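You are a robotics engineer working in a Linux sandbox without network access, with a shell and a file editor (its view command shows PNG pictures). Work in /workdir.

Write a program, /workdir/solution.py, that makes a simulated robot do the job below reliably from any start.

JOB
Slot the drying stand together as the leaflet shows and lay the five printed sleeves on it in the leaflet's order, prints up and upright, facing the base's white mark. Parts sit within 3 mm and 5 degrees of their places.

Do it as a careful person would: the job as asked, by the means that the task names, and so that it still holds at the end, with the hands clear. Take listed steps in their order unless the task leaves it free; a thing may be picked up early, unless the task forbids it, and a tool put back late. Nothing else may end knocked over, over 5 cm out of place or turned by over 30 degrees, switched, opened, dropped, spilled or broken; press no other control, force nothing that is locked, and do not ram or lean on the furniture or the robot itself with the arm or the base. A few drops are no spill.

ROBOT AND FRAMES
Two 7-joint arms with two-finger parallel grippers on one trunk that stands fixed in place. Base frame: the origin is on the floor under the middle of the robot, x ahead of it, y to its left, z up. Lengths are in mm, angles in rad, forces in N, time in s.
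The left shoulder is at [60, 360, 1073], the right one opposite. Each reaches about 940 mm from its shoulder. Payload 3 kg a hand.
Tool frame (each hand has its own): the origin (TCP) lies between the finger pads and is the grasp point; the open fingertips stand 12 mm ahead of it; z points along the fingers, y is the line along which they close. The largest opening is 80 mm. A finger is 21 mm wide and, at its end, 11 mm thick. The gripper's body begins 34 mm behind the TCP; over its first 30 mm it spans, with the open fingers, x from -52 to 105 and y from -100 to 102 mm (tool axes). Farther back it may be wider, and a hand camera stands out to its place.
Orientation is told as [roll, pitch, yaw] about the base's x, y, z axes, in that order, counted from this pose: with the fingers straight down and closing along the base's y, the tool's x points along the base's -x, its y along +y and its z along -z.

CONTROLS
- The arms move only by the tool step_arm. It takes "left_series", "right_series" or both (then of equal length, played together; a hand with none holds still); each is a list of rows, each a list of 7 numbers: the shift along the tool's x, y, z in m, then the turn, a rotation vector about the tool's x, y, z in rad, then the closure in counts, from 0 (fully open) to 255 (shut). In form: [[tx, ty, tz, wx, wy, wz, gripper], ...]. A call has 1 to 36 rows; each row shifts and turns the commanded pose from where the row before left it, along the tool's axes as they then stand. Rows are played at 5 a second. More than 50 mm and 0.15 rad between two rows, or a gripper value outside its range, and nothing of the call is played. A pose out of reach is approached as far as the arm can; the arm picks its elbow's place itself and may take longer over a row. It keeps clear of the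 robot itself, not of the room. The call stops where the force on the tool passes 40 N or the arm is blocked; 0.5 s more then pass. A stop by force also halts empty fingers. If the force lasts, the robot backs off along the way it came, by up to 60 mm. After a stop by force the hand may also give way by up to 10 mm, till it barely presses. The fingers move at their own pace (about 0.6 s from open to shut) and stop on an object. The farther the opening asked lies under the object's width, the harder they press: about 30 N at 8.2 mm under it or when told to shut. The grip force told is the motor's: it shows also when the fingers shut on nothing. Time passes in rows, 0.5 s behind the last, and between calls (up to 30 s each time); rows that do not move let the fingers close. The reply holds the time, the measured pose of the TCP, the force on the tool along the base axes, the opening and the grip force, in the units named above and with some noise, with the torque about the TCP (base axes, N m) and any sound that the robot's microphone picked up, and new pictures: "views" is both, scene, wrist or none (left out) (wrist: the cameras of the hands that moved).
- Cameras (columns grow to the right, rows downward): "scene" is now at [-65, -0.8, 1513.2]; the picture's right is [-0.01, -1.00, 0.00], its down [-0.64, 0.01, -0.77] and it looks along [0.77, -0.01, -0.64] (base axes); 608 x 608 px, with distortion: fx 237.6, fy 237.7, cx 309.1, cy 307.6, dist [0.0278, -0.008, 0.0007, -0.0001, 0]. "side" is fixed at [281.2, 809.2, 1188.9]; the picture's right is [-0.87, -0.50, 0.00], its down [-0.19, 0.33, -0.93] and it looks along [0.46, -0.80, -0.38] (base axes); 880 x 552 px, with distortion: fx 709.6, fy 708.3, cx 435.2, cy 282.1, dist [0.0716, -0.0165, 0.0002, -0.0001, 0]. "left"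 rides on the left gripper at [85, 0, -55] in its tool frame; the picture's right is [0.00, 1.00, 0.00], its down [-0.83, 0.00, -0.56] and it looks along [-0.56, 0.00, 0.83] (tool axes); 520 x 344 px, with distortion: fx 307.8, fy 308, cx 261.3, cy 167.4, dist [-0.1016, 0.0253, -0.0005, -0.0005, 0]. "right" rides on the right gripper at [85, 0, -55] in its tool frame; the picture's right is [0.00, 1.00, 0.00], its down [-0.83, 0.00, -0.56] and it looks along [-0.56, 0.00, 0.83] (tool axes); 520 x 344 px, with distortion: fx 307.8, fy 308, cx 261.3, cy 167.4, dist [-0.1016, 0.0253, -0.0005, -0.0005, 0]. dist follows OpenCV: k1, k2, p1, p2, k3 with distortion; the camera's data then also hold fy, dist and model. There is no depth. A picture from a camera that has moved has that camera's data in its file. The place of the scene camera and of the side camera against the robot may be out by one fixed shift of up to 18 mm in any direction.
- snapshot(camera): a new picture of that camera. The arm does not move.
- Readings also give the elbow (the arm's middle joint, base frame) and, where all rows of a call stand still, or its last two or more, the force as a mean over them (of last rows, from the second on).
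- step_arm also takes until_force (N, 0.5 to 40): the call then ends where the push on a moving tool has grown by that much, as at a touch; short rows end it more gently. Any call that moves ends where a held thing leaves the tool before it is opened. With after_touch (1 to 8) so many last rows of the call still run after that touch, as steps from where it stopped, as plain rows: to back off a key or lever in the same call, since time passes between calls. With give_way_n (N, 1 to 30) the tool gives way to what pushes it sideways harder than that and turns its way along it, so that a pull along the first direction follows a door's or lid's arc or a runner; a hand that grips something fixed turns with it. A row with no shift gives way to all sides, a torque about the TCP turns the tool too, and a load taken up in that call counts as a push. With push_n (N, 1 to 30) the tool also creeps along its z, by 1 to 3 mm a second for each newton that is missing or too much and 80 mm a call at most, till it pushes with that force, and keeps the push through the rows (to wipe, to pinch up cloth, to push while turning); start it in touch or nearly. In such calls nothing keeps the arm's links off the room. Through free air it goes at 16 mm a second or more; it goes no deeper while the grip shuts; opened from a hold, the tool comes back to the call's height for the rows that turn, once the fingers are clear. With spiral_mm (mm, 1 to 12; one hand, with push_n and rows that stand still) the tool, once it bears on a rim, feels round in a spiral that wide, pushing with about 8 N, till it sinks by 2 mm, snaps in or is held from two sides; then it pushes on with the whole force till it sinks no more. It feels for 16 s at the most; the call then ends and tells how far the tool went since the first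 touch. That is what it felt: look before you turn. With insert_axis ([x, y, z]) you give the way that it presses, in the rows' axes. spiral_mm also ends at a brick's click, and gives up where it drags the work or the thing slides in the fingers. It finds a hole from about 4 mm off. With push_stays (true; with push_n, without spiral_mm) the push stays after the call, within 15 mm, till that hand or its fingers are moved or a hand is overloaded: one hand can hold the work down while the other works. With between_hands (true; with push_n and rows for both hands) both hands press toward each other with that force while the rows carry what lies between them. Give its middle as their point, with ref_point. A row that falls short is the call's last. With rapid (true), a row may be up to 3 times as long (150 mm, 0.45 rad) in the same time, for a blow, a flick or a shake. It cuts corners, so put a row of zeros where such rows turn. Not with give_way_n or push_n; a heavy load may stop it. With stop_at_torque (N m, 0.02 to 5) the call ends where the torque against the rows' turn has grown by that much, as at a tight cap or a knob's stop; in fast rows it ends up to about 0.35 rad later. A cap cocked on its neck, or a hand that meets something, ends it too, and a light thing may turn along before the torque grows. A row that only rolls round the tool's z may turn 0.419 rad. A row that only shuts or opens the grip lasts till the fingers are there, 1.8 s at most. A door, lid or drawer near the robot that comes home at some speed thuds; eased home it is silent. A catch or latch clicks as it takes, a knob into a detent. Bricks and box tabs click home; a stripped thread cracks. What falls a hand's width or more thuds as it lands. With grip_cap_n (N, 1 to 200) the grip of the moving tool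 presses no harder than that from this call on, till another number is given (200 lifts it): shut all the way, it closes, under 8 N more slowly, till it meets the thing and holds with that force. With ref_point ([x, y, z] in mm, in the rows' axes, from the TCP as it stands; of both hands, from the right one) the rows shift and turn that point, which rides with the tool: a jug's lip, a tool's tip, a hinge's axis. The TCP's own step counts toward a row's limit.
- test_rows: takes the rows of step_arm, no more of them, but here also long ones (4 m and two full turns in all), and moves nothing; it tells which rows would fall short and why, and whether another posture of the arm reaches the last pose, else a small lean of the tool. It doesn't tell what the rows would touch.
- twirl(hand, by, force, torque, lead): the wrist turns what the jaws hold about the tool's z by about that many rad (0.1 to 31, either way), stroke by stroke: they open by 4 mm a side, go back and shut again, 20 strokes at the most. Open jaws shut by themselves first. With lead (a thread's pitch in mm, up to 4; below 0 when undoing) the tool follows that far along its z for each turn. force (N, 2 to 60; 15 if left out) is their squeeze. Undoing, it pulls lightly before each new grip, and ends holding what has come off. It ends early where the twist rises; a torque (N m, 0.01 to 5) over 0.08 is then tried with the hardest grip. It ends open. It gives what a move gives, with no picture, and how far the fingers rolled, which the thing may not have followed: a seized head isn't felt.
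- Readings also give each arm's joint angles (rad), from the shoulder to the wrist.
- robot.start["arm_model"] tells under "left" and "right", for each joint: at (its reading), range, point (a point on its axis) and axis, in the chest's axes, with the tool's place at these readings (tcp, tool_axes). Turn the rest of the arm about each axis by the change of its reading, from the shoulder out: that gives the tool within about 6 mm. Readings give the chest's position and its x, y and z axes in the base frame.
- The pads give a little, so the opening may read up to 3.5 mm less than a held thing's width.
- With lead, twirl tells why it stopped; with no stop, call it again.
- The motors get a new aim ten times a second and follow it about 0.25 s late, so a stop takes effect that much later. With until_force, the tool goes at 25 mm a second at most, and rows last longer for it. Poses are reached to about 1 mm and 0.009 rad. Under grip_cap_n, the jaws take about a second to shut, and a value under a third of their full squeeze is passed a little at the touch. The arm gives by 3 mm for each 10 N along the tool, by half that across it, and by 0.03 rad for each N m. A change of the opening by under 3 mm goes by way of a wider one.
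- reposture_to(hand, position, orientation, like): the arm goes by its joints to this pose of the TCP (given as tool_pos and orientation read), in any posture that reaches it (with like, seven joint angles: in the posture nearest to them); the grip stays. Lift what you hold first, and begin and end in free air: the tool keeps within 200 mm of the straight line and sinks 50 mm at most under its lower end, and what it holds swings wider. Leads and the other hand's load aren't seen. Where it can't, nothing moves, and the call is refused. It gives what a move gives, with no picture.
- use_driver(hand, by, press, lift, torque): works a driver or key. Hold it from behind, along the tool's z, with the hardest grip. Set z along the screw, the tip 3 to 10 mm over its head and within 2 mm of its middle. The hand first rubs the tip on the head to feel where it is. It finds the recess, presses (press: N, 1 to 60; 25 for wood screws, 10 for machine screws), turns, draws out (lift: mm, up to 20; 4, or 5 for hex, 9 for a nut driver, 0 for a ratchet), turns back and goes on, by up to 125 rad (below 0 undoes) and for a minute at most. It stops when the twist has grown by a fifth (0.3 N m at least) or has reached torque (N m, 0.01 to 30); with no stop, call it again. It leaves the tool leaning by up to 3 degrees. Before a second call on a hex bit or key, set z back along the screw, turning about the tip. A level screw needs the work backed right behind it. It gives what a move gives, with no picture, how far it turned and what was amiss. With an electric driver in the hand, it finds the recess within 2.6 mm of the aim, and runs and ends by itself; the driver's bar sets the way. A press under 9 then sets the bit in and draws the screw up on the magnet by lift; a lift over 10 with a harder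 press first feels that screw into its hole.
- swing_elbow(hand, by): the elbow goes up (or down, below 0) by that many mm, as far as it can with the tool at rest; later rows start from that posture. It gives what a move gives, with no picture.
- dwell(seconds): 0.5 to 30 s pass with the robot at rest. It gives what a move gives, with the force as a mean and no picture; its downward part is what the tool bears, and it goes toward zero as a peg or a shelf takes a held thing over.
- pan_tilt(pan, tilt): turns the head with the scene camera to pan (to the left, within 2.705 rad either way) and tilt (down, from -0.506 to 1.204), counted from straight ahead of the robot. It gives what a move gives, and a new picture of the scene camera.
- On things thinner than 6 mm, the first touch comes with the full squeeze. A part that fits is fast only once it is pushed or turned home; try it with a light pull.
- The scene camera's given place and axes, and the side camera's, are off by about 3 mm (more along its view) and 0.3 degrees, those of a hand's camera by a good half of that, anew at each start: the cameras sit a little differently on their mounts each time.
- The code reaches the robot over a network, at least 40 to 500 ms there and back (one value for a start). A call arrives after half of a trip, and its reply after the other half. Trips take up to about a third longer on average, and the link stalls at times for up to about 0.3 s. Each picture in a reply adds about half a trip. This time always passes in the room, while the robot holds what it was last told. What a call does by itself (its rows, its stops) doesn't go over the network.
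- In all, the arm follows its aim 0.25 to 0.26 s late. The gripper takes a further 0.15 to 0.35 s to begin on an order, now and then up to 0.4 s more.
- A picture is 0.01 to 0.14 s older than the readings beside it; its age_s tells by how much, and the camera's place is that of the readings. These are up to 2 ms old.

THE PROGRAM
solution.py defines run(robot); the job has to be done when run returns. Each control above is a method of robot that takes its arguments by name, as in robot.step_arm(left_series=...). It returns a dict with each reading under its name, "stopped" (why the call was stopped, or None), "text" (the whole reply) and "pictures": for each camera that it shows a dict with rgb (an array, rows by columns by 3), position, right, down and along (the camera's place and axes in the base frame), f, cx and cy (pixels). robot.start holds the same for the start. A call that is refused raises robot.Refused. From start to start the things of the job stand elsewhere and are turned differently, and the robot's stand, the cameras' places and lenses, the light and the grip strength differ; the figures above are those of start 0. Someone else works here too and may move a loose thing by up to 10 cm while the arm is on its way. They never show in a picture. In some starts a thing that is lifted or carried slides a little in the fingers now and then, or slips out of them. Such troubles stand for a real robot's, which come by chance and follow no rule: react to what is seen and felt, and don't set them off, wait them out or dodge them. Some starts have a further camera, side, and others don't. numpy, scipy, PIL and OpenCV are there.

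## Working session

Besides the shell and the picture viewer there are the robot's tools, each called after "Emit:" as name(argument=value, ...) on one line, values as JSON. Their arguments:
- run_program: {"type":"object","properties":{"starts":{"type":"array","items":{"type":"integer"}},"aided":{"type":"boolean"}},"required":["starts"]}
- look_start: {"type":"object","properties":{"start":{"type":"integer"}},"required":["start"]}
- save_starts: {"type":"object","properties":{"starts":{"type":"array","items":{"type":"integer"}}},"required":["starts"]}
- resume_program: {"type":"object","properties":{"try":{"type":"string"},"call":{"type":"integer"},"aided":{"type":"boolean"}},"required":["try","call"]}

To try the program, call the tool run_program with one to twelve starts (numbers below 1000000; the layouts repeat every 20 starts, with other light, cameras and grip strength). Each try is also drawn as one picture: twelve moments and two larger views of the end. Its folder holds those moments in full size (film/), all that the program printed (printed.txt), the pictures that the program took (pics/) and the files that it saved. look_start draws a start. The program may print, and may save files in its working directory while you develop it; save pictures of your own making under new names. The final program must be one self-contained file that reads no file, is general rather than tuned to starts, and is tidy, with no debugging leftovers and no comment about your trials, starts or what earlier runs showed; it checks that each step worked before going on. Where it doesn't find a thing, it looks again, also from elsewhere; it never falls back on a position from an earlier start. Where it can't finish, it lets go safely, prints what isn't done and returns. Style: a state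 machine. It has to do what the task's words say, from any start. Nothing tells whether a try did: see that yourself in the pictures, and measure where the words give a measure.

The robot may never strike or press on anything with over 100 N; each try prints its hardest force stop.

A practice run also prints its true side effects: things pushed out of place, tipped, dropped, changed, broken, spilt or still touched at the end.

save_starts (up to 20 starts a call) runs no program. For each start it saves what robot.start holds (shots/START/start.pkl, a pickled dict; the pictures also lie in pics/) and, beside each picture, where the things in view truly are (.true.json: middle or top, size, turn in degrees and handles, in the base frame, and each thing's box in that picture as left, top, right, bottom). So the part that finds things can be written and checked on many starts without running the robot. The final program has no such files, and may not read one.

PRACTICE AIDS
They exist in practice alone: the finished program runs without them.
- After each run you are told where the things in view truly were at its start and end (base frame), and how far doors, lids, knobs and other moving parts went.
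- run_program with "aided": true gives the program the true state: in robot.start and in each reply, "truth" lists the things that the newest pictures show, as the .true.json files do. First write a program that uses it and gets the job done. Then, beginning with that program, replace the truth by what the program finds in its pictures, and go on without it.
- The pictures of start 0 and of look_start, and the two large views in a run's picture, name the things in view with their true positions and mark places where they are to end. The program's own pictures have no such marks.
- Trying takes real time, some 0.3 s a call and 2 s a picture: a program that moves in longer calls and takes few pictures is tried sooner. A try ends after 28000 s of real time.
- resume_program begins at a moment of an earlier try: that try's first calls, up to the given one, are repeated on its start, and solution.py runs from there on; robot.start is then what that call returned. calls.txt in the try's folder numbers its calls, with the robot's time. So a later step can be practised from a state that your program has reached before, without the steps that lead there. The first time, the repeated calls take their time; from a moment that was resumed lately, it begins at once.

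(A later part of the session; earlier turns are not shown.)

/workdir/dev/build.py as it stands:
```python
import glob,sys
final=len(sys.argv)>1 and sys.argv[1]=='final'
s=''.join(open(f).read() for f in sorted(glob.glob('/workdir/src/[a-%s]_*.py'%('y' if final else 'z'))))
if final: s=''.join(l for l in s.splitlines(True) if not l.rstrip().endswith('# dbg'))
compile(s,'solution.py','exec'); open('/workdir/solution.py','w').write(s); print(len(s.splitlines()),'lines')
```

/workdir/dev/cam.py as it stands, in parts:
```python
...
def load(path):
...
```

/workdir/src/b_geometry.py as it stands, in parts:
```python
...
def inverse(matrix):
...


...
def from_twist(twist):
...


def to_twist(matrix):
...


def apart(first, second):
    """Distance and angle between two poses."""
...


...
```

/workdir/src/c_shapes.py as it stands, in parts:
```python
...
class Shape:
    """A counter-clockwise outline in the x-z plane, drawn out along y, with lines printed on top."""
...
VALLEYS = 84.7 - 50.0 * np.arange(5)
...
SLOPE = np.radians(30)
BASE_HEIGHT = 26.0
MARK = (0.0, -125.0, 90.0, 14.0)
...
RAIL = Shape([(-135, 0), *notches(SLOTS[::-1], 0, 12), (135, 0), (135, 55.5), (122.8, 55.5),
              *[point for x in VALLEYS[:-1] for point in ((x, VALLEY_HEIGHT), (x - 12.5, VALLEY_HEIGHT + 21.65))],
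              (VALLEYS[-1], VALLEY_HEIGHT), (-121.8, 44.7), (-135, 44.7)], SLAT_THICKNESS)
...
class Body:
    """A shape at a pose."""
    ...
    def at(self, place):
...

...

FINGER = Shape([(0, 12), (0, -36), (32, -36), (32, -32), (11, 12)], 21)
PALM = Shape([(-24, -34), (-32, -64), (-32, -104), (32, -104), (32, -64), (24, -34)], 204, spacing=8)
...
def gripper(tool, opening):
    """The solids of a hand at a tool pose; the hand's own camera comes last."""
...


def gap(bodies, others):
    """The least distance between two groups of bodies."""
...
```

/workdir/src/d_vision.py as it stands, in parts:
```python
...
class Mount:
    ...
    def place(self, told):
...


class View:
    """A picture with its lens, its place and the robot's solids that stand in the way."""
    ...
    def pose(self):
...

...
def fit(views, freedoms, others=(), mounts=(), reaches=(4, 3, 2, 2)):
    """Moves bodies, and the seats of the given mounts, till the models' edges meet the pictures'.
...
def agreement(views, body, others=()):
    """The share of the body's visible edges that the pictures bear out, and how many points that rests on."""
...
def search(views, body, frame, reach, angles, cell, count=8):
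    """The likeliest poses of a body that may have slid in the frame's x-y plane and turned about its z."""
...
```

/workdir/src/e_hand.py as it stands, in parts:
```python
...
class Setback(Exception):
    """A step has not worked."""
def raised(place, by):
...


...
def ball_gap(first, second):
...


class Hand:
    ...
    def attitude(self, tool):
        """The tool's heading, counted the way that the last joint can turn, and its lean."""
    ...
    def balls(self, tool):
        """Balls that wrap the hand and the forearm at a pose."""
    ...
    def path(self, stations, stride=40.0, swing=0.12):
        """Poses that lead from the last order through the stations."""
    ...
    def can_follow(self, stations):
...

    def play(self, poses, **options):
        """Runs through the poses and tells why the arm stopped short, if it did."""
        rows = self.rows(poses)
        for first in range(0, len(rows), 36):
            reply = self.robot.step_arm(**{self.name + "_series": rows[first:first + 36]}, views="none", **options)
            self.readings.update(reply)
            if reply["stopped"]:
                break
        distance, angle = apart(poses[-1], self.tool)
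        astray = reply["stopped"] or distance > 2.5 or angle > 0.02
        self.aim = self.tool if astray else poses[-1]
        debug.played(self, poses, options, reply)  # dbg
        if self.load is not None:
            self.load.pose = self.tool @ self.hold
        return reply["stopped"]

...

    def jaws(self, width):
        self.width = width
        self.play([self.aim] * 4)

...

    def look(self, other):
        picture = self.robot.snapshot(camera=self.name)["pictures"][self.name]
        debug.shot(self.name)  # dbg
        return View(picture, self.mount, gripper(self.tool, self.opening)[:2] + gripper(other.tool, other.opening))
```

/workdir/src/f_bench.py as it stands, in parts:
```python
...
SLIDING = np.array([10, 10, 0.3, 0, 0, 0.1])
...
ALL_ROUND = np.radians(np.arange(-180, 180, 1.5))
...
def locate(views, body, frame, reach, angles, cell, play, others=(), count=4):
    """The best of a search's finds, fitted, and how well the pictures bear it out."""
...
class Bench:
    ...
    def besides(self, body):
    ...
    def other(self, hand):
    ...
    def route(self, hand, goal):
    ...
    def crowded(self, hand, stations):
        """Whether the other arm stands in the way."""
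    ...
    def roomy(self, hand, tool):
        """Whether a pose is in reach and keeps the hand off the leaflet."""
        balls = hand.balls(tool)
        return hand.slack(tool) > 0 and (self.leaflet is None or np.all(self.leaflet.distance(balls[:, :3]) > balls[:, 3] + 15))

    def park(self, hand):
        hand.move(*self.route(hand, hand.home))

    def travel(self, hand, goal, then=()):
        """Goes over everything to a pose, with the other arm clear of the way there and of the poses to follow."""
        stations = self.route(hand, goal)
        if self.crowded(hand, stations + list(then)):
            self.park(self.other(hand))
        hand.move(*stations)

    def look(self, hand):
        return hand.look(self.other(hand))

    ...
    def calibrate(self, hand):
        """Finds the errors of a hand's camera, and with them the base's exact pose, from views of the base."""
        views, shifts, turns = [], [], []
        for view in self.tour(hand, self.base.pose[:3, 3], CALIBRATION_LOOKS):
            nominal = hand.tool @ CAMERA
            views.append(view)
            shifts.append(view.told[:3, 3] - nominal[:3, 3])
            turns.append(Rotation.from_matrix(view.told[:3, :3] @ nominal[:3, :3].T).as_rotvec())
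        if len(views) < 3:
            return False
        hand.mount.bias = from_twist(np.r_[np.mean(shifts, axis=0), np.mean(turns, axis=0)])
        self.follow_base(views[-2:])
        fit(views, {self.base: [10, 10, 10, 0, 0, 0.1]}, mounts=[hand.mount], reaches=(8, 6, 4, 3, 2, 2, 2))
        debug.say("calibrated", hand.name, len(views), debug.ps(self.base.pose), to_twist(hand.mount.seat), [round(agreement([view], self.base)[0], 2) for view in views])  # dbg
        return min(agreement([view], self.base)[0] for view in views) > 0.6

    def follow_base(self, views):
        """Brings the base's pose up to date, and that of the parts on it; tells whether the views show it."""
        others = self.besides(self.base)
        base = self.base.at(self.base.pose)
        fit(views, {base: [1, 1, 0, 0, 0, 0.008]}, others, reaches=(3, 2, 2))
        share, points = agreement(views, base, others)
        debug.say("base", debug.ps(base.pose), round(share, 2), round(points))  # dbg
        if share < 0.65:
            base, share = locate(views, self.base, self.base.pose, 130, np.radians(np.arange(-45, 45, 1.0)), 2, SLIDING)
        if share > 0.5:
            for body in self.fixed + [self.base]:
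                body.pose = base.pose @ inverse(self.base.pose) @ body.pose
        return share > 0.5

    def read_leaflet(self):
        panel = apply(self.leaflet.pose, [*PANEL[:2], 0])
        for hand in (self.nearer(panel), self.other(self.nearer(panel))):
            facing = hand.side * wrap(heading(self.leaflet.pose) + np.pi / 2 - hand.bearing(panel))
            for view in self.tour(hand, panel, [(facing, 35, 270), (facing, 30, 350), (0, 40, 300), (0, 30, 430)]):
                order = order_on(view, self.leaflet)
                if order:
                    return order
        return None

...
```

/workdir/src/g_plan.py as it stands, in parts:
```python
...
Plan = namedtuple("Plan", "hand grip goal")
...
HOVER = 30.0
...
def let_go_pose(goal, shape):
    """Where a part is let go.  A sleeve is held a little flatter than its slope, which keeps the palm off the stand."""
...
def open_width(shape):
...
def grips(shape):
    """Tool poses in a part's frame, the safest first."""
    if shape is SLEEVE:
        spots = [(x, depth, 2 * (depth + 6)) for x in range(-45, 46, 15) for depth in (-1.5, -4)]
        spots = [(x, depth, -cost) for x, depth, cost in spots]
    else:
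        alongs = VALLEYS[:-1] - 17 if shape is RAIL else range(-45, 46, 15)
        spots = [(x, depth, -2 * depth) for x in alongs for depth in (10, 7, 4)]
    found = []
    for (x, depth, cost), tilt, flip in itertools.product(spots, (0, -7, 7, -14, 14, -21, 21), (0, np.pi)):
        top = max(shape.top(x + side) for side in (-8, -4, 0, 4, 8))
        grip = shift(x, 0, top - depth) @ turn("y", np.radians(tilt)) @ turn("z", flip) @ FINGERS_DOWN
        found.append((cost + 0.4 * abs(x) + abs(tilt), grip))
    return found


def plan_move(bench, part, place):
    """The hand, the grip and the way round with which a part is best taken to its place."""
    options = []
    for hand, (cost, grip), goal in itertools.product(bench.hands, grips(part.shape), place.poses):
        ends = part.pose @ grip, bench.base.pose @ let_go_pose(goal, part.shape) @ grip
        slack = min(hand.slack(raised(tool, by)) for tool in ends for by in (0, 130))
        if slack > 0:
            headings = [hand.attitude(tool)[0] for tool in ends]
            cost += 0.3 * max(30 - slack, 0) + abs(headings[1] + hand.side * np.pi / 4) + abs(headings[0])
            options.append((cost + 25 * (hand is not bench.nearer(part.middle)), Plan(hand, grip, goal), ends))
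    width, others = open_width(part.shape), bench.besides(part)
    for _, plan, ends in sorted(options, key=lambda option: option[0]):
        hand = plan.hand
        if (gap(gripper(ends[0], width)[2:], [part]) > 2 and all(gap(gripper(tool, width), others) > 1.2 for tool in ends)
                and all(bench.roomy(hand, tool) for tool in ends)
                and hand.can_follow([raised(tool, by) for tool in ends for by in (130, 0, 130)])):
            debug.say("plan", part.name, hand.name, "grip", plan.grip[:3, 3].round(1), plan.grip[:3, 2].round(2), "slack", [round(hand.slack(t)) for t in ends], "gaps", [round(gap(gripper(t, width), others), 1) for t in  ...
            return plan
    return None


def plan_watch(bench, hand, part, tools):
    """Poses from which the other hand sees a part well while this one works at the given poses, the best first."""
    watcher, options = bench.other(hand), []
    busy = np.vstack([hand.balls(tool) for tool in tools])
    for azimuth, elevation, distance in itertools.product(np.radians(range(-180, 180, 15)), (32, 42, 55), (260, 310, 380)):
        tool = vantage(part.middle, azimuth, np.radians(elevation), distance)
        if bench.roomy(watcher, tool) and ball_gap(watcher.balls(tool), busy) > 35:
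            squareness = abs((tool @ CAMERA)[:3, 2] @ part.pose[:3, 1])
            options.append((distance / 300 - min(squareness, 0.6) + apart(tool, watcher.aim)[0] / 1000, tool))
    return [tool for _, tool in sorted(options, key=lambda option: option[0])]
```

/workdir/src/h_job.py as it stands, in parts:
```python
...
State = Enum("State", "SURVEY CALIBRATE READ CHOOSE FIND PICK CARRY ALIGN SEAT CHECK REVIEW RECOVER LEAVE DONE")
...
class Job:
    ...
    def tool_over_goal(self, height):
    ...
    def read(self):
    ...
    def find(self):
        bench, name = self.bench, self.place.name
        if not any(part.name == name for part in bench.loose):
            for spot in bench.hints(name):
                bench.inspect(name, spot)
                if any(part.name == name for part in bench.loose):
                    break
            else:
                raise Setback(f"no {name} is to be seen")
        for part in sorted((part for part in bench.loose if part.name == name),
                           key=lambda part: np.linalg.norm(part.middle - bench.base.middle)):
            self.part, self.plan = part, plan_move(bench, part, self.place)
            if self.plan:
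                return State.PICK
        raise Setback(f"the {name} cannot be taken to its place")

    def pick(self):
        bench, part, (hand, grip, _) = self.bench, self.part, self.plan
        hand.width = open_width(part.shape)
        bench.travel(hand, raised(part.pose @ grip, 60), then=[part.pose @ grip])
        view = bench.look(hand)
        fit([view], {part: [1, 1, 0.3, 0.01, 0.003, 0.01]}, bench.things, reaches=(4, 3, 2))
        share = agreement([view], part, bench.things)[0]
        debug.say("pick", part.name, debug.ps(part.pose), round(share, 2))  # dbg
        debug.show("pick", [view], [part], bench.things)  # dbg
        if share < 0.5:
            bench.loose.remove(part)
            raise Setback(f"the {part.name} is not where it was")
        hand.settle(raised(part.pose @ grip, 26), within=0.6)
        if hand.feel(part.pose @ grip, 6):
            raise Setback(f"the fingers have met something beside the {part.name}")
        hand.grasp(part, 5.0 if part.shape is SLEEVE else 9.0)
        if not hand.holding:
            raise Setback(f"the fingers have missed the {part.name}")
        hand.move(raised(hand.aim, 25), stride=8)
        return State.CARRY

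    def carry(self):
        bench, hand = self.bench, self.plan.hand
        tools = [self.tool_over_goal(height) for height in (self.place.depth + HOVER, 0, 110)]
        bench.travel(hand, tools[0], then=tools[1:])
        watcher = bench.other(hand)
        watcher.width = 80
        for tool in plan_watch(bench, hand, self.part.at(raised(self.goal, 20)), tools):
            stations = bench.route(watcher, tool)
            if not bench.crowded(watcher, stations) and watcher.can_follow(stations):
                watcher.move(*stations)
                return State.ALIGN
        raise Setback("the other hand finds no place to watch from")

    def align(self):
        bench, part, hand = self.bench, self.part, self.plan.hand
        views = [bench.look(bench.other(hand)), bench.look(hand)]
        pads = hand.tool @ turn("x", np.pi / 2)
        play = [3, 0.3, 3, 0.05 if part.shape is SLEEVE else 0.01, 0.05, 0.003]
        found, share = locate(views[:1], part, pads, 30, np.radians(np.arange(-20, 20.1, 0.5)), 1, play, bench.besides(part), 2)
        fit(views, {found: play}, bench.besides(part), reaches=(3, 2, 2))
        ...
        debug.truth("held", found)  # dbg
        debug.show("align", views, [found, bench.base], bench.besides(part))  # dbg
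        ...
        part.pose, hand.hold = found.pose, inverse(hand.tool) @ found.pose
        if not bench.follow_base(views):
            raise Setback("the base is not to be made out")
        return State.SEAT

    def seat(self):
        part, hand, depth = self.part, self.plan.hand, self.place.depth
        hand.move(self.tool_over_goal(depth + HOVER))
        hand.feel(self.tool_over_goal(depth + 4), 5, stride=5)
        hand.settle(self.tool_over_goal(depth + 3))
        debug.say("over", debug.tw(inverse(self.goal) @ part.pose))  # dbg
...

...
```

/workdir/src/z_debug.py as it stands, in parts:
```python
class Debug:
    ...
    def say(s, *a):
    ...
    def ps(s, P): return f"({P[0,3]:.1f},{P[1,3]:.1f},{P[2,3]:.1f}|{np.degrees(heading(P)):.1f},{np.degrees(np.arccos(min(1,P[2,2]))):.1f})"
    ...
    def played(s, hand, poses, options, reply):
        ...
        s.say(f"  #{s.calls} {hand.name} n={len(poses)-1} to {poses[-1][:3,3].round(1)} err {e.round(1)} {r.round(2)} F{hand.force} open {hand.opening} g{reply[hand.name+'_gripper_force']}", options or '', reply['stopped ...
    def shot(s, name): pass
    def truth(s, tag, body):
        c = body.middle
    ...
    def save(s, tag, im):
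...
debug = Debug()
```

```bash
cd /workdir; cat > dev/ed.py <<'E'
def sub(f,*pairs):
    p='/workdir/src/'+f; s=open(p).read()
    for a,b in zip(pairs[::2],pairs[1::2]):
        assert s.count(a)==1,(f,s.count(a),a[:80])
        s=s.replace(a,b)
    open(p,'w').write(s)
def between(f,a,b,new):
    p='/workdir/src/'+f; s=open(p).read()
    assert s.count(a)==1,(f,s.count(a),a); i=s.index(a); j=s.index(b,i+len(a)) if b else len(s)
    open(p,'w').write(s[:i]+new+s[j:])
E
python3 - <<'E'
import sys; sys.path.insert(0,'dev')
from ed import *
sub('c_shapes.py','BASE_HEIGHT = 26.0','BASE_HEIGHT = 27.0','''FINGER = Shape(''','''class Cluster:
    """The shape of bodies that move as one, in the frame of the first."""

    def __init__(self, bodies):
        self.members = [body.at(inverse(bodies[0].pose) @ body.pose) for body in bodies]
        self.points = np.vstack([member.points for member in self.members])
        self.tangents, self.normals, self.spans = (
            np.concatenate([getattr(member.shape, name) @ member.pose[:3, :3].T for member in self.members])
            for name in ("tangents", "normals", "spans"))

    def hides(self, eye, points, margin):
        return np.any([member.hides(eye, points, margin) for member in self.members], axis=0)


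FINGER = Shape(''')
between('e_hand.py','    def play(','    def jaws(','''    def play(self, poses, views="none", **options):
        """Runs through the poses and tells why the arm stopped short, if it did."""
        rows = self.rows(poses)
        for first in range(0, len(rows), 36):
            reply = self.robot.step_arm(**{self.name + "_series": rows[first:first + 36]}, views=views, **options)
            self.readings.update(reply)
            if reply["stopped"]:
                break
        debug.played(self, poses, options, reply)  # dbg
        # The arm's own idea of its aim drifts over long moves; after short ones the readings count for less.
        trust = 1.0 if reply["stopped"] else min(apart(poses[0], poses[-1])[0] / 60, 1.0)
        self.aim = poses[-1]
        self.trust_readings(trust)
        if self.load is not None:
            self.load.pose = self.tool @ self.hold
        return reply["stopped"]

    def trust_readings(self, share):
        self.aim = self.aim @ from_twist(share * to_twist(inverse(self.aim) @ self.tool))

    def move(self, *stations, stride=40.0):
        stopped = self.play(self.path(stations, stride))
        if self.load is not None and not self.holding:
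            raise Setback(f"the {self.load.name} has left the fingers")
        if stopped or apart(self.tool, stations[-1])[0] > 12:
            raise Setback(f"the {self.name} arm has not arrived: {stopped}")

    def settle(self, goal, within):
        """Goes to a pose and corrects what the readings show to be left over."""
        for _ in range(5):
            self.move(goal, stride=15)
            distance, angle = apart(self.tool, goal)
            if distance < within and angle < within / 130:
                break
            self.trust_readings(0.6)

    def feel(self, goal, force, stride=3.0):
        """Creeps toward a pose till it is there or meets something; tells whether it met something."""
        return bool(self.play(self.path([goal], stride, 0.03), until_force=force))

''')
between('e_hand.py','    def look(',None,'''    def look(self, other):
        self.play([self.aim] * 2, views="wrist")
        blockers = gripper(self.tool, self.opening)[:2] + gripper(other.tool, other.opening)
        return View(self.readings["pictures"][self.name], self.mount, blockers)


''')
sub('f_bench.py','balls[:, 3] + 15))','balls[:, 3] + 30))',
'''        hand.move(*self.route(hand, hand.home))''','''        if apart(hand.tool, hand.home)[0] > 20:
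            hand.move(*self.route(hand, hand.home))''',
'''    def travel(self, hand, goal, then=()):
        """Goes over everything to a pose, with the other arm clear of the way there and of the poses to follow."""
        stations = self.route(hand, goal)
        if self.crowded(hand, stations + list(then)):
            self.park(self.other(hand))
        hand.move(*stations)
''','''    def travel(self, hand, goal):
        """Goes over everything to a pose, with the other arm out of the way."""
        self.park(self.other(hand))
        hand.move(*self.route(hand, goal))
''',
'''        self.follow_base(views[-2:])
        fit(views, {self.base: [10, 10, 10, 0, 0, 0.1]}, mounts=[hand.mount], reaches=(8, 6, 4, 3, 2, 2, 2))
''','''        self.base.pose = search(views, self.base, self.base.pose, 130, ALL_ROUND, 3, 1)[0][1]
        fit(views, {self.base: [10, 10, 10, 0, 0, 0.1]}, mounts=[hand.mount], reaches=(10, 8, 6, 4, 3, 2, 2, 2))
''')
between('f_bench.py','    def follow_base(','    def read_leaflet(','''    def follow_stand(self, views):
        """Brings the poses of the base and the parts on it up to date; tells whether the views show them."""
        known = Body("stand", Cluster([self.base] + self.fixed), self.base.pose)
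        stand = known.at(known.pose)
        fit(views, {stand: [1, 1, 0, 0, 0, 0.008]}, self.loose, reaches=(3, 2, 2))
        share, points = agreement(views, stand, self.loose)
        debug.say("stand", debug.ps(stand.pose), round(share, 2), round(points))  # dbg
        if share < 0.55:
            stand, share = locate(views, known, known.pose, 130, np.radians(np.arange(-45, 45, 1.0)), 2, SLIDING, self.loose, 2)
        if share > 0.5:
            for body in [self.base] + self.fixed:
                body.pose = stand.pose @ inverse(known.pose) @ body.pose
        return share > 0.5

''')
between('g_plan.py','def plan_move(','def plan_watch(','''def plan_move(bench, hand, part, place):
    """The grip and the way round with which a hand best takes a part to its place, or None."""
    options = []
    for (cost, grip), goal in itertools.product(grips(part.shape), place.poses):
        ends = part.pose @ grip, bench.base.pose @ let_go_pose(goal, part.shape) @ grip
        slack = min(hand.slack(raised(tool, by)) for tool in ends for by in (0, 130))
        if slack > 0:
            spins = [hand.attitude(tool)[0] + hand.side * np.pi / 4 for tool in ends]
            options.append((cost + 0.3 * max(30 - slack, 0) + np.abs(spins).sum(), Plan(hand, grip, goal), ends))
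    width, others = open_width(part.shape), bench.besides(part)
    clear = ((plan, ends) for _, plan, ends in sorted(options, key=lambda option: option[0])
             if gap(gripper(ends[0], width)[2:], [part]) > 2
             and all(bench.roomy(hand, tool) and gap(gripper(tool, width), others) > 1.2 for tool in ends))
    for plan, ends in itertools.islice(clear, 12):
        if hand.can_follow([raised(tool, by) for tool in ends for by in (130, 0, 130)]):
            debug.say("plan", part.name, hand.name, "grip", plan.grip[:3, 3].round(1), plan.grip[:3, :3][:, [0, 2]].T.round(2).tolist(), "slack", [round(hand.slack(t)) for t in ends], "gaps", [round(gap(gripper(t, width), others), 1) for t in ends])  # dbg
            return plan
    return None


''')
sub('g_plan.py','''ball_gap(watcher.balls(tool), busy) > 35''','''ball_gap(watcher.balls(tool), busy) > 45''',
'''distance / 300 - min(squareness, 0.6) + apart(tool, watcher.aim)[0] / 1000''','''distance / 400 - 2 * min(squareness, 0.5) + apart(tool, watcher.home)[0] / 500''',
'''        spots = [(x, depth, 2 * (depth + 6)) for x in range(-45, 46, 15) for depth in (-1.5, -4)]
        spots = [(x, depth, -cost) for x, depth, cost in spots]
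    else:
        alongs = VALLEYS[:-1] - 17 if shape is RAIL else range(-45, 46, 15)
        spots = [(x, depth, -2 * depth) for x in alongs for depth in (10, 7, 4)]
    found = []
    for (x, depth, cost), tilt, flip in itertools.product(spots, (0, -7, 7, -14, 14, -21, 21), (0, np.pi)):
''','''        depths = (-1.5, -4)
    else:
        depths = (10, 7, 4)
    alongs = VALLEYS[:-1] - 17 if shape is RAIL else range(-45, 46, 15)
    found = []
    for x, depth, tilt, flip in itertools.product(alongs, depths, (0, -7, 7, -14, 14, -21, 21), (0, np.pi)):
''','found.append((cost + 0.4 * abs(x) + abs(tilt), grip))','found.append((0.4 * abs(x) + abs(tilt) - 2 * depth, grip))')
between('h_job.py','        for part in sorted((part','    def pick(','''        parts = sorted((part for part in bench.loose if part.name == name),
                       key=lambda part: np.linalg.norm(part.middle - bench.base.middle))
        nearer = bench.nearer(parts[0].middle)
        for hand, part in itertools.product((nearer, bench.other(nearer)), parts):
            bench.park(bench.other(hand))
            self.part, self.plan = part, plan_move(bench, hand, part, self.place)
            if self.plan:
                return State.PICK
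        raise Setback(f"the {name} cannot be taken to its place")

''')
sub('h_job.py',', then=[part.pose @ grip])',')','bench.travel(hand, tools[0], then=tools[1:])','bench.travel(hand, tools[0])',
'hand.settle(raised(part.pose @ grip, 26), within=0.6)','hand.settle(raised(part.pose @ grip, 26), within=1.0)',
'hand.settle(self.tool_over_goal(depth + 3))','hand.settle(self.tool_over_goal(depth + 3), within=0.8)',
'if not bench.follow_base(views):','if not bench.follow_stand(views):','        bench.follow_base(views)\n','        bench.follow_stand(views)\n',
'''        hand.move(self.tool_over_goal(depth + HOVER))
''','')
sub('z_debug.py',"def shot(s, name): pass\n    ","")
E
python3 dev/build.py
```

```text
1208 lines
```

Emit:
run_program(starts=[14,2], aided=true)

```text
start 14: the program ran to its end; ended at 777 s after 338 calls; force stops 0; side effects: none; picture: runs/010_start14/film.png
truly, at the start (base frame, mm): stand base middle [517.0, -2.0, 753.0], turned -93.0 degrees; cross bearer middle [512.0, 274.0, 772.0], turned 0.0 degrees; cross bearer middle [512.0, 238.0, 772.0], turned 0.0 degrees; cross bearer middle [512.0, 202.0, 772.0], turned 0.0 degrees; toothed rail middle [512.0, 346.0, 776.0], turned 0.0 degrees; side guard middle [512.0, 418.0, 776.0], turned 0.0 degrees; toothed rail middle [512.0, 310.0, 776.0], turned 0.0 degrees; side guard middle [512.0, 382.0, 776.0], turned 0.0 degrees; orange printed sleeve middle [567.0, -340.0, 759.0], turned -93.0 degrees; green printed sleeve middle [363.0, -330.0, 759.0], turned -93.0 degrees; purple printed sleeve middle [635.0, -343.0, 759.0], turned -93.0 degrees; red printed sleeve middle [499.0, -337.0, 759.0], turned -93.0 degrees; blue printed sleeve middle [431.0, -333.0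, 759.0], turned -93.0 degrees; sleeve board middle [499.0, -337.0, 749.0], turned -93.0 degrees; leaflet middle [841.0, -9.0, 873.0], turned -88.0 degrees; slat board middle [512.0, 310.0, 749.0], turned -90.0 degrees
truly, at the end (base frame, mm): stand base middle [515.0, -2.0, 753.0], turned -94.0 degrees; cross bearer middle [415.0, 4.0, 779.0], turned -94.0 degrees; cross bearer middle [515.0, -3.0, 779.0], turned -94.0 degrees; cross bearer middle [615.0, -9.0, 779.0], turned -94.0 degrees; toothed rail middle [510.0, -72.0, 803.0], turned -4.0 degrees; side guard middle [507.0, -135.0, 803.0], turned -4.0 degrees; toothed rail middle [519.0, 67.0, 803.0], turned -4.0 degrees; side guard middle [523.0, 130.0, 803.0], turned -4.0 degrees; orange printed sleeve middle [567.0, -340.0, 759.0], turned -93.0 degrees; green printed sleeve middle [363.0, -330.0, 759.0], turned -93.0 degrees; purple printed sleeve middle [518.0, -6.0, 821.0], turned -94.0 degrees; red printed sleeve middle [568.0, -5.0, 821.0], turned -94.0 degrees; blue printed sleeve middle [618.0, -9.0, 821.0], turned -94.0 degrees; sleeve board middle [499.0, -337.0, 749.0], turned -93.0 degrees; green t-shirt middle [548.0, 638.0, 766.0]; slat board middle [512.0, 310.0, 749.0], turned -90.0 degrees
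seat: the left arm has not arrived: None
check: the purple does not sit in its place
find: the purple cannot be taken to its place
find: the purple cannot be taken to its place
find: the purple cannot be taken to its place
find: the purple cannot be taken to its place
find: the purple cannot be taken to its place
not done: purple, green, orange

start 2: the program ran to its end; ended at 477 s after 187 calls; force stops 0; side effects: none; picture: runs/010_start2/film.png
truly, at the start (base frame, mm): stand base middle [503.0, 105.0, 753.0], turned -90.0 degrees; cross bearer middle [522.0, 374.0, 772.0], turned -2.0 degrees; cross bearer middle [520.0, 338.0, 772.0], turned -2.0 degrees; cross bearer middle [519.0, 302.0, 772.0], turned -2.0 degrees; toothed rail middle [525.0, 445.0, 776.0], turned -2.0 degrees; side guard middle [527.0, 517.0, 776.0], turned -2.0 degrees; toothed rail middle [523.0, 409.0, 776.0], turned -2.0 degrees; side guard middle [526.0, 481.0, 776.0], turned -2.0 degrees; orange printed sleeve middle [600.0, -210.0, 759.0], turned -95.0 degrees; green printed sleeve middle [397.0, -193.0, 759.0], turned -95.0 degrees; purple printed sleeve middle [668.0, -216.0, 759.0], turned -95.0 degrees; red printed sleeve middle [532.0, -205.0, 759.0], turned -95.0 degrees; blue printed sleeve middle [465.0, -199.0, 759.0], turned -95.0 degrees; sleeve board middle [532.0, -205.0, 749.0], turned -95.0 degrees; slat board middle [523.0, 409.0, 749.0], turned -92.0 degrees; leaflet middle [840.0, 80.0, 873.0], turned -88.0 degrees
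truly, at the end (base frame, mm): stand base middle [503.0, 105.0, 753.0], turned -90.0 degrees; cross bearer middle [503.0, 105.0, 779.0], turned -90.0 degrees; cross bearer middle [603.0, 105.0, 779.0], turned -90.0 degrees; cross bearer middle [519.0, 301.0, 772.0], turned -2.0 degrees; toothed rail middle [525.0, 445.0, 776.0], turned -2.0 degrees; side guard middle [527.0, 517.0, 776.0], turned -2.0 degrees; toothed rail middle [523.0, 409.0, 776.0], turned -2.0 degrees; side guard middle [526.0, 481.0, 776.0], turned -2.0 degrees; orange printed sleeve middle [600.0, -210.0, 759.0], turned -95.0 degrees; green printed sleeve middle [397.0, -193.0, 759.0], turned -95.0 degrees; purple printed sleeve middle [668.0, -216.0, 759.0], turned -95.0 degrees; red printed sleeve middle [532.0, -205.0, 759.0], turned -95.0 degrees; blue printed sleeve middle [465.0, -199.0, 759.0], turned -95.0 degrees; slat board middle [523.0, 409.0, 749.0], turned -92.0 degrees; green t-shirt middle [548.0, 738.0, 766.0]; sleeve board middle [532.0, -205.0, 749.0], turned -95.0 degrees
find: no bearer is to be seen
find: no bearer is to be seen
find: no bearer is to be seen
find: no bearer is to be seen
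find: no bearer is to be seen
find: no bearer is to be seen
not done: bearer, rail, rail, guard, guard, blue, red, purple, green, orange
```

```bash
cd /workdir/runs/010_start14; grep -E 'SETBACK|check |down|spiral|held .* moved|plan|over|pick |inspect|hints' log.txt | cut -c1-330 | grep -v '#'; grep -B12 -A3 'SETBACK the left arm' log.txt | cut -c1-300; cd ../010_start2; grep -E 'inspect|hints' log.txt | head -4 | cut -c1-700; ls *.jpg | tr '\n' ' '
```

```text
   hints bearer [[ 529.  382.  776.]
   inspect [('guard', '(511.9,417.9,747.8|-0.0,0.3)', array([  0.9 , 763.32])), ('guard', '(511.9,381.6,747.8|-0.1,0.6)', array([  0.82, 778.43])), ('rail', '(512.3,346.0,748.2|-0.1,0.1)', array([  0.82, 973.91])), ('rail', '(512.3,309.9,748.4|-0.1,0.2)', array([  0.88, 988.64])), ('bearer', '(511.9,273.7,747.9|-0.1,0.4)', array
   plan bearer left grip [ 0.   0.  37.5] [[1.0, -0.0, -0.0], [-0.0, 0.0, -1.0]] slack [158, 125] gaps [2.1, 14.0]
   pick bearer (511.6,201.7,748.0|179.9,0.7) 0.93
   held bearer moved [-0.53 -0.37 0.71|-0.38 -0.13 -0.02] 0.86 (0.8819498993088826, 297.1904761810377)
   over [-0.01 0.13 14.29|0.12 -0.15 0.01]
   down [-0.65 -0.50 0.69|0.12 -0.03 0.01]
   check bearer [-0.47 -0.53 -0.35|-0.25 0.25 -0.00] 0.95
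   plan bearer left grip [ 0.   0.  37.5] [[1.0, -0.0, -0.0], [-0.0, 0.0, -1.0]] slack [147, 208] gaps [2.0, 14.0]
   pick bearer (511.7,237.9,748.0|179.9,0.6) 0.93
   held bearer moved [-1.08 -0.21 0.30|-0.79 0.04 0.07] 0.88 (0.9057497073342746, 269.2128735897369)
   over [0.53 -0.19 14.54|0.04 -0.21 0.19]
   down [0.31 0.68 11.54|0.15 -0.09 0.19]
   spiral [-0.86 -0.41 0.04|-0.65 -0.09 -0.32]
   check bearer [-0.68 -0.69 -0.31|-0.98 0.27 -0.32] 0.92
   plan bearer left grip [ 0.   0.  37.5] [[-1.0, 0.0, -0.0], [0.0, 0.0, -1.0]] slack [140, 182] gaps [1.6, 14.0]
   pick bearer (511.7,273.9,748.0|-0.1,0.5) 0.93
   held bearer moved [-0.18 -0.55 0.28|-0.21 0.38 -0.18] 0.87 (0.86292628907331, 308.59308990783006)
   over [0.55 0.53 14.06|0.03 -0.20 0.08]
   down [-0.25 0.29 0.45|0.03 -0.03 0.02]
   check bearer [-0.40 0.03 -0.10|-0.46 0.17 -0.23] 0.93
   plan rail left grip [17.7  0.  44.5] [[-1.0, 0.0, -0.0], [0.0, 0.0, -1.0]] slack [151, 233] gaps [2.2, 5.5]
   pick rail (512.4,309.9,748.4|0.0,0.1) 0.91
   held rail moved [0.16 0.19 0.44|0.26 -0.35 0.05] 0.76 (0.7013372082807505, 277.3869976829486)
   over [0.24 -0.27 31.69|0.06 -0.08 0.09]
   down [-0.50 -0.88 0.84|0.06 -0.26 -0.03]
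   check rail [0.21 0.08 -0.15|0.39 -0.12 -0.01] 0.91
   plan rail left grip [17.7  0.  44.5] [[-1.0, 0.0, -0.0], [0.0, 0.0, -1.0]] slack [149, 155] gaps [1.6, 5.5]
   pick rail (512.3,345.9,748.1|0.0,0.1) 0.88
   held rail moved [-0.27 0.08 0.37|0.43 -0.21 0.12] 0.85 (0.8727627009589329, 272.47524039824566)
   over [0.19 0.89 30.74|0.40 -0.19 -0.22]
   down [-0.49 -0.56 0.45|0.17 -0.13 -0.10]
   check rail [-0.09 -0.22 0.35|0.53 -0.13 -0.07] 0.91
   plan guard left grip [ 0.  0. 46.] [[-1.0, 0.0, -0.0], [0.0, 0.0, -1.0]] slack [131, 192] gaps [2.1, 7.0]
   pick guard (512.3,381.6,747.9|-0.1,0.6) 1.0
   held guard moved [-0.30 0.22 0.35|0.85 -0.22 0.01] 0.9 (0.951940971118869, 254.53320210652927)
   over [-0.21 -0.17 31.24|0.11 0.11 -0.27]
   down [-0.12 -0.34 0.34|0.28 -0.12 -0.27]
   check guard [-0.14 0.08 0.26|0.99 -0.19 -0.02] 0.94
   plan guard left grip [ 0.  0. 46.] [[-1.0, 0.0, -0.0], [0.0, 0.0, -1.0]] slack [135, 126] gaps [30.0, 5.5]
   pick guard (512.3,417.4,747.8|-0.1,0.1) 1.0
   held guard moved [-0.35 0.26 0.22|0.30 -0.38 0.01] 0.82 (0.7366916741711385, 253.22220165422362)
   over [0.62 0.32 31.58|0.07 -0.34 -0.00]
   down [0.23 -0.15 14.48|0.01 -0.46 -0.12]
   spiral [-3.01 -0.61 -0.60|-0.50 0.06 -1.38]
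   SETBACK the left arm has not arrived: None
   plan guard right grip [ 0.  0. 46.] [[-1.0, 0.0, -0.0], [0.0, 0.0, -1.0]] slack [176, 178] gaps [5.0, 5.5]
   pick guard (506.6,-134.6,774.4|-3.6,0.5) 1.0
   held guard moved [0.74 -0.01 0.77|0.06 -0.55 -0.02] 0.76 (0.8385682461307972, 248.658351594714)
   over [-0.11 0.53 31.22|-0.04 0.27 -0.16]
   down [0.18 0.24 14.03|-0.16 -0.07 -0.16]
   spiral [-0.55 -1.40 -0.27|0.70 0.27 0.17]
   check guard [0.31 -1.16 -0.08|-0.59 -0.22 -0.05] 0.97
   hints blue [[ 440. -344.  759.]]
   inspect [('red', '(499.3,-336.3,758.1|-92.7,1.0)', array([  0.99, 946.86])), ('blue', '(431.2,-333.2,758.1|-92.7,1.2)', array([  1.  , 946.88])), ('green', '(363.2,-330.0,758.0|-92.6,1.6)', array([   1.  , 1000.55])), ('orange', '(567.3,-339.4,758.2|-92.8,0.8)', array([  0.98, 943.34])), ('purple', '(635.4,-342.4,758.1|-92.9,
   plan blue right grip [0.  0.  4.5] [[1.0, -0.0, -0.0], [-0.0, 0.0, -1.0]] slack [66, 189] gaps [2.5, 14.9]
   pick blue (431.4,-332.6,757.8|-92.6,1.1) 0.96
   held blue moved [1.38 0.14 -0.02|0.81 -0.04 0.02] 0.84 (0.6092234508800034, 332.75695946835583)
   over [-0.00 9.31 23.24|0.24 0.02 -0.03]
   down [0.27 0.45 0.18|0.36 0.02 -0.03]
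   check blue [-0.55 0.76 0.19|1.11 -0.04 0.24] 0.86
   plan red right grip [0.  0.  4.5] [[1.0, -0.0, -0.0], [-0.0, 0.0, -1.0]] slack [130, 227] gaps [2.7, 10.2]
   pick red (499.2,-336.1,757.9|-92.6,0.8) 0.95
   held red moved [1.36 -0.02 0.11|-0.13 -0.26 -0.01] 0.83 (0.5913030460453454, 330.19383086192556)
   over [-0.68 9.52 23.25|-0.03 -0.01 -0.25]
   down [-0.38 0.43 -0.14|0.09 -0.15 -0.01]
   check red [-1.55 0.86 0.26|1.28 -0.03 0.36] 0.82
   plan purple right grip [0.  0.  4.5] [[1.0, -0.0, -0.0], [-0.0, 0.0, -1.0]] slack [208, 206] gaps [3.3, 12.5]
   pick purple (635.1,-342.4,757.9|-92.6,0.5) 0.93
   held purple moved [-2.96 -0.44 0.36|0.49 -0.05 0.04] 0.71 (0.7154032092094381, 348.92598894763773)
   over [-0.10 9.29 23.69|-0.17 -0.07 0.20]
   down [-0.92 0.06 0.46|-0.17 0.04 0.16]
   check purple [2.81 0.78 0.15|1.13 -0.06 0.28] 0.87
   SETBACK the purple does not sit in its place
   SETBACK the purple cannot be taken to its place
   SETBACK the purple cannot be taken to its place
   SETBACK the purple cannot be taken to its place
   SETBACK the purple cannot be taken to its place
   SETBACK the purple cannot be taken to its place
     #198 left n=6 to [ 510.5 -133.5  853.3] err [-0.2  0.6 -1.7] [ 0.11 -0.35 -0.01] F[ 0.6 -0.3 -0.8] open 9.0 g25.1 {'until_force': 5}  
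     #199 left n=1 to [ 510.5 -133.5  852.3] err [-0.1 -0.7 -1.7] [ 0.02  0.17 -0.  ] F[ 0.5  0.1 -0.4] open 9.0 g24.7   
     #200 left n=1 to [ 510.5 -133.5  852.3] err [ 1.2 -0.5 -0. ] [ 0.02  0.17 -0.  ] F[-0.6  0.5 -1.1] open 9.0 g24.5   
     #201 left n=1 to [ 510.5 -133.5  852.3] err [0.6 0.2 0.8] [ 0.02  0.17 -0.  ] F[-0.4  0.2 -1.5] open 9.0 g24.7   
     #202 left n=1 to [ 510.5 -133.5  852.3] err [0.4 0.2 0.6] [ 0.05 -0.35 -0.  ] F[ 0.6 -0.2 -1.4] open 9.0 g24.6   
   over [0.62 0.32 31.58|0.07 -0.34 -0.00]
     #203 left n=12 to [ 510.5 -133.5  818.8] err [-0.1 -0.2 17. ] [-0.01 -0.46 -0.12] F[ 0.1 -0.3 -0.8] open 9.0 g25.0 {'until_force': 8} stopped in row 9 (left hand): the force on the tool changed by as much as was asked; the commanded pose now lies on the row's line, as far along as the tool got 
   down [0.23 -0.15 14.48|0.01 -0.46 -0.12]
     #204 left n=3 to [ 510.4 -133.7  835.8] err [ -2.8   0.1 -15.1] [-0.48  0.55 -1.26] F[-0.6  1.3  7.6] open 9.0 g24.3 {'push_n': 10, 'spiral_mm': 3, 'insert_axis': [0.0019999986666670564, 0.004999969166737707, 0.9999855000517083]}  t: 468.0
   spiral [-3.01 -0.61 -0.60|-0.50 0.06 -1.38]
     #205 left n=3 to [ 510.4 -133.7  835.8] err [ -2.7   0.2 -15.1] [-0.48  0.55 -1.2 ] F[-0.8 -0.6  0.3] open 14.8 g0.0   
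     #206 left n=3 to [ 510.4 -133.6  860.8] err [ -3.5  -0.1 -18.8] [-0.48  0.55 -1.2 ] F[-0.7  0.3  0. ] open 14.8 g0.1   
   SETBACK the left arm has not arrived: None
RECOVER guard call=206 t=471.6 wall=687
     #207 left n=3 to [ 508.9 -133.6  853. ] err [ -1.6   0.  -11.3] [-0.28  0.32 -1.16] F[ 0.5 -0.5  0.3] open 20.8 g0.0   
     #208 left n=5 to [ 508.9 -133.6  903. ] err [ -1.6   0.4 -11. ] [-0.4   0.33 -1.16] F[-1.7 -0.4 -0.4] open 20.8 g0.0   
   hints bearer [[ 542.  528.  776.]
   inspect [('guard', '(527.2,517.3,747.3|177.8,0.1)', array([  0.93, 846.35])), ('guard', '(525.9,480.7,747.4|177.8,0.5)', array([  0.86, 779.18])), ('rail', '(524.8,445.0,747.9|-2.2,0.1)', array([  0.92, 861.68])), ('rail', '(523.5,408.9,748.1|-2.2,0.2)', array([  0.9 , 833.98])), ('bearer', '(521.7,372.7,747.7|177.8,0.6)', array([  0.9 , 708.57])), ('bearer', '(520.3,336.8,747.8|177.9,0.5)', array([  0.9 , 578.47]))]
   hints bearer [[ 542.  528.  776.]
   inspect [('guard', '(527.3,517.3,748.0|177.8,0.1)', array([  0.94, 846.4 ])), ('guard', '(525.9,480.6,748.0|177.8,0.6)', array([  0.85, 780.79])), ('rail', '(524.8,445.1,748.5|-2.2,0.1)', array([  0.93, 866.06])), ('rail', '(523.4,408.9,748.5|-2.3,0.3)', array([  0.9 , 828.18]))]
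d0003_survey.jpg d0030_page.jpg d0037_inspect.jpg d0040_pick.jpg d0049_align.jpg d0060_check.jpg d0064_pick.jpg d0074_align.jpg d0082_check.jpg d0089_inspect.jpg d0096_inspect.jpg d0107_inspect.jpg d0114_inspect.jpg d0125_inspect.jpg d0132_inspect.jpg d0143_inspect.jpg d0150_inspect.jpg d0161_inspect.jpg d0168_inspect.jpg d0179_inspect.jpg d0186_inspect.jpg 
```

```bash
cd /workdir; cat > dev/st.py <<'E'
import sys
from PIL import Image
fs=[Image.open(f) for f in sys.argv[1:]]
M=Image.new('RGB',(max(f.width for f in fs),sum(f.height for f in fs)));y=0
for f in fs: M.paste(f,(0,y)); y+=f.height
M.save('/workdir/dev/m.png')
E
cd runs/010_start14; ls *.jpg | tail -12 | tr '\n' ' '; python3 ../../dev/st.py $(ls *align.jpg | tail -3 | sed -n '1p;3p') $(ls *check.jpg | tail -1); grep -A3 'held purple' log.txt | cut -c1-200; grep 'locate purple' log.txt; sed -n '/^PICK purple/,/^CHECK/p' log.txt | grep '#' | cut -c1-160
```

```text
d0224_align.jpg d0233_check.jpg d0240_inspect.jpg d0243_pick.jpg d0252_align.jpg d0262_check.jpg d0266_pick.jpg d0276_align.jpg d0285_check.jpg d0289_pick.jpg d0298_align.jpg d0308_check.jpg    held purple moved [-2.96 -0.44 0.36|0.49 -0.05 0.04] 0.71 (0.7154032092094381, 348.92598894763773)
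   truth held purple printed sleeve [516.0, -4.0, 874.0] -94.0 22 mine [516.2  -0.1 874.4] (516.8,-0.2,873.1|-93.6,22.3)
   stand (514.8,-2.6,767.0|-93.8,0.2) 0.78 2008
SEAT purple call=298 t=690.1 wall=996
     #299 right n=5 to [515.6  -5.5 852.7] err [0.7 0.3 0.8] [-0.1  -0.34  0.16] F[-0.8  0.9 -0.3] open 43.5 g14.5 {'until_force': 5}  
   locate purple [('(517.0,-0.1,873.6|-93.7,22.4)', 0.71), ('(516.2,-17.6,873.1|-93.2,21.6)', 0.41)]
     #288 right n=12 to [ 635.5 -342.4  822.6] err [-0.2  0.3 -1.2] [ 0.25  0.02 -0.01] F[-0.3  0.4  0.3] open 52.9 g0.0   
     #289 right n=1 to [ 635.3 -342.1  821.4] err [-0.2  0.2 -0.2] [ 0. -0. -0.] F[ 0.2  0.8 -0.6] open 52.9 g0.0   
     #290 right n=3 to [ 635.2 -342.3  788.4] err [-0.4 -0.3  0.1] [ 0.13  0.07 -0.31] F[0.2 0.2 1.1] open 52.9 g0.0   
     #291 right n=9 to [ 635.2 -342.3  762.4] err [-0.9 -0.5  0.2] [0.13 0.07 0.21] F[ 0.2 -0.6 -1. ] open 52.9 g0.1 {'until_force': 6}  
     #292 right n=3 to [ 634.8 -342.5  762.5] err [-0.4  0.3  0.4] [-0.5   0.12  0.12] F[-0.4 -0.8 -0.3] open 43.5 g15.6   
     #293 right n=4 to [ 634.8 -342.5  787.5] err [-0.2 -0.2 -0.2] [-0.5   0.12  0.12] F[0.  0.7 0.2] open 43.5 g14.9   
     #294 right n=16 to [515.3  -2.2 878.9] err [-0.7 -0.5 -1.4] [-0.01  0.15  0.16] F[-0.1  0.5  0. ] open 43.5 g15.3   
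     #296 left n=21 to [598.8 138.6 992.1] err [ 1.7  1.4 -2.4] [0.6  0.2  0.22] F[ 0.4  0.2 -0.1] open 80.1 g0.1   
     #297 left n=1 to [600.5 140.  989.7] err [0. 0. 0.] [-0.15 -0.03  0.1 ] F[-0.9 -0.7  0.6] open 80.1 g0.2   
     #298 right n=1 to [514.6  -2.7 877.5] err [ 0.  -0.2 -0.3] [ 0.  0. -0.] F[ 0.6  0.1 -0.1] open 43.5 g15.4   
     #299 right n=5 to [515.6  -5.5 852.7] err [0.7 0.3 0.8] [-0.1  -0.34  0.16] F[-0.8  0.9 -0.3] open 43.5 g14.5 {'until_force': 5}  
     #300 right n=1 to [515.6  -5.5 851.7] err [0.7 0.  0.2] [-0.1  -0.34 -0.35] F[-0.1 -0.7 -1.2] open 43.5 g14.9   
     #301 right n=1 to [515.6  -5.5 851.7] err [-0.2  0.   0.4] [-0.12  0.3   0.16] F[0.1 0.3 0.1] open 43.5 g15.2   
     #302 right n=1 to [515.6  -5.5 851.7] err [-0.2  0.1  0.5] [-0.13  0.18  0.16] F[-0.9  0.3 -0.4] open 43.5 g15.4   
     #303 right n=9 to [515.6  -5.5 827. ] err [-0.   0.9  0.2] [-0.01  0.18  0.16] F[-0.2  0.1 -1.1] open 43.5 g15.4 {'until_force': 4}  
     #304 right n=3 to [515.6  -5.1 827.1] err [-0.   0.4 -0. ] [-0.06  0.11 -0.42] F[ 0.   1.1 -0.9] open 53.2 g0.1   
     #305 right n=3 to [506.6  -4.4 850.4] err [ 0.1 -0.4 -0.9] [-0.06  0.11 -0.42] F[ 0.4 -0.3 -0.2] open 53.2 g0.0   
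```

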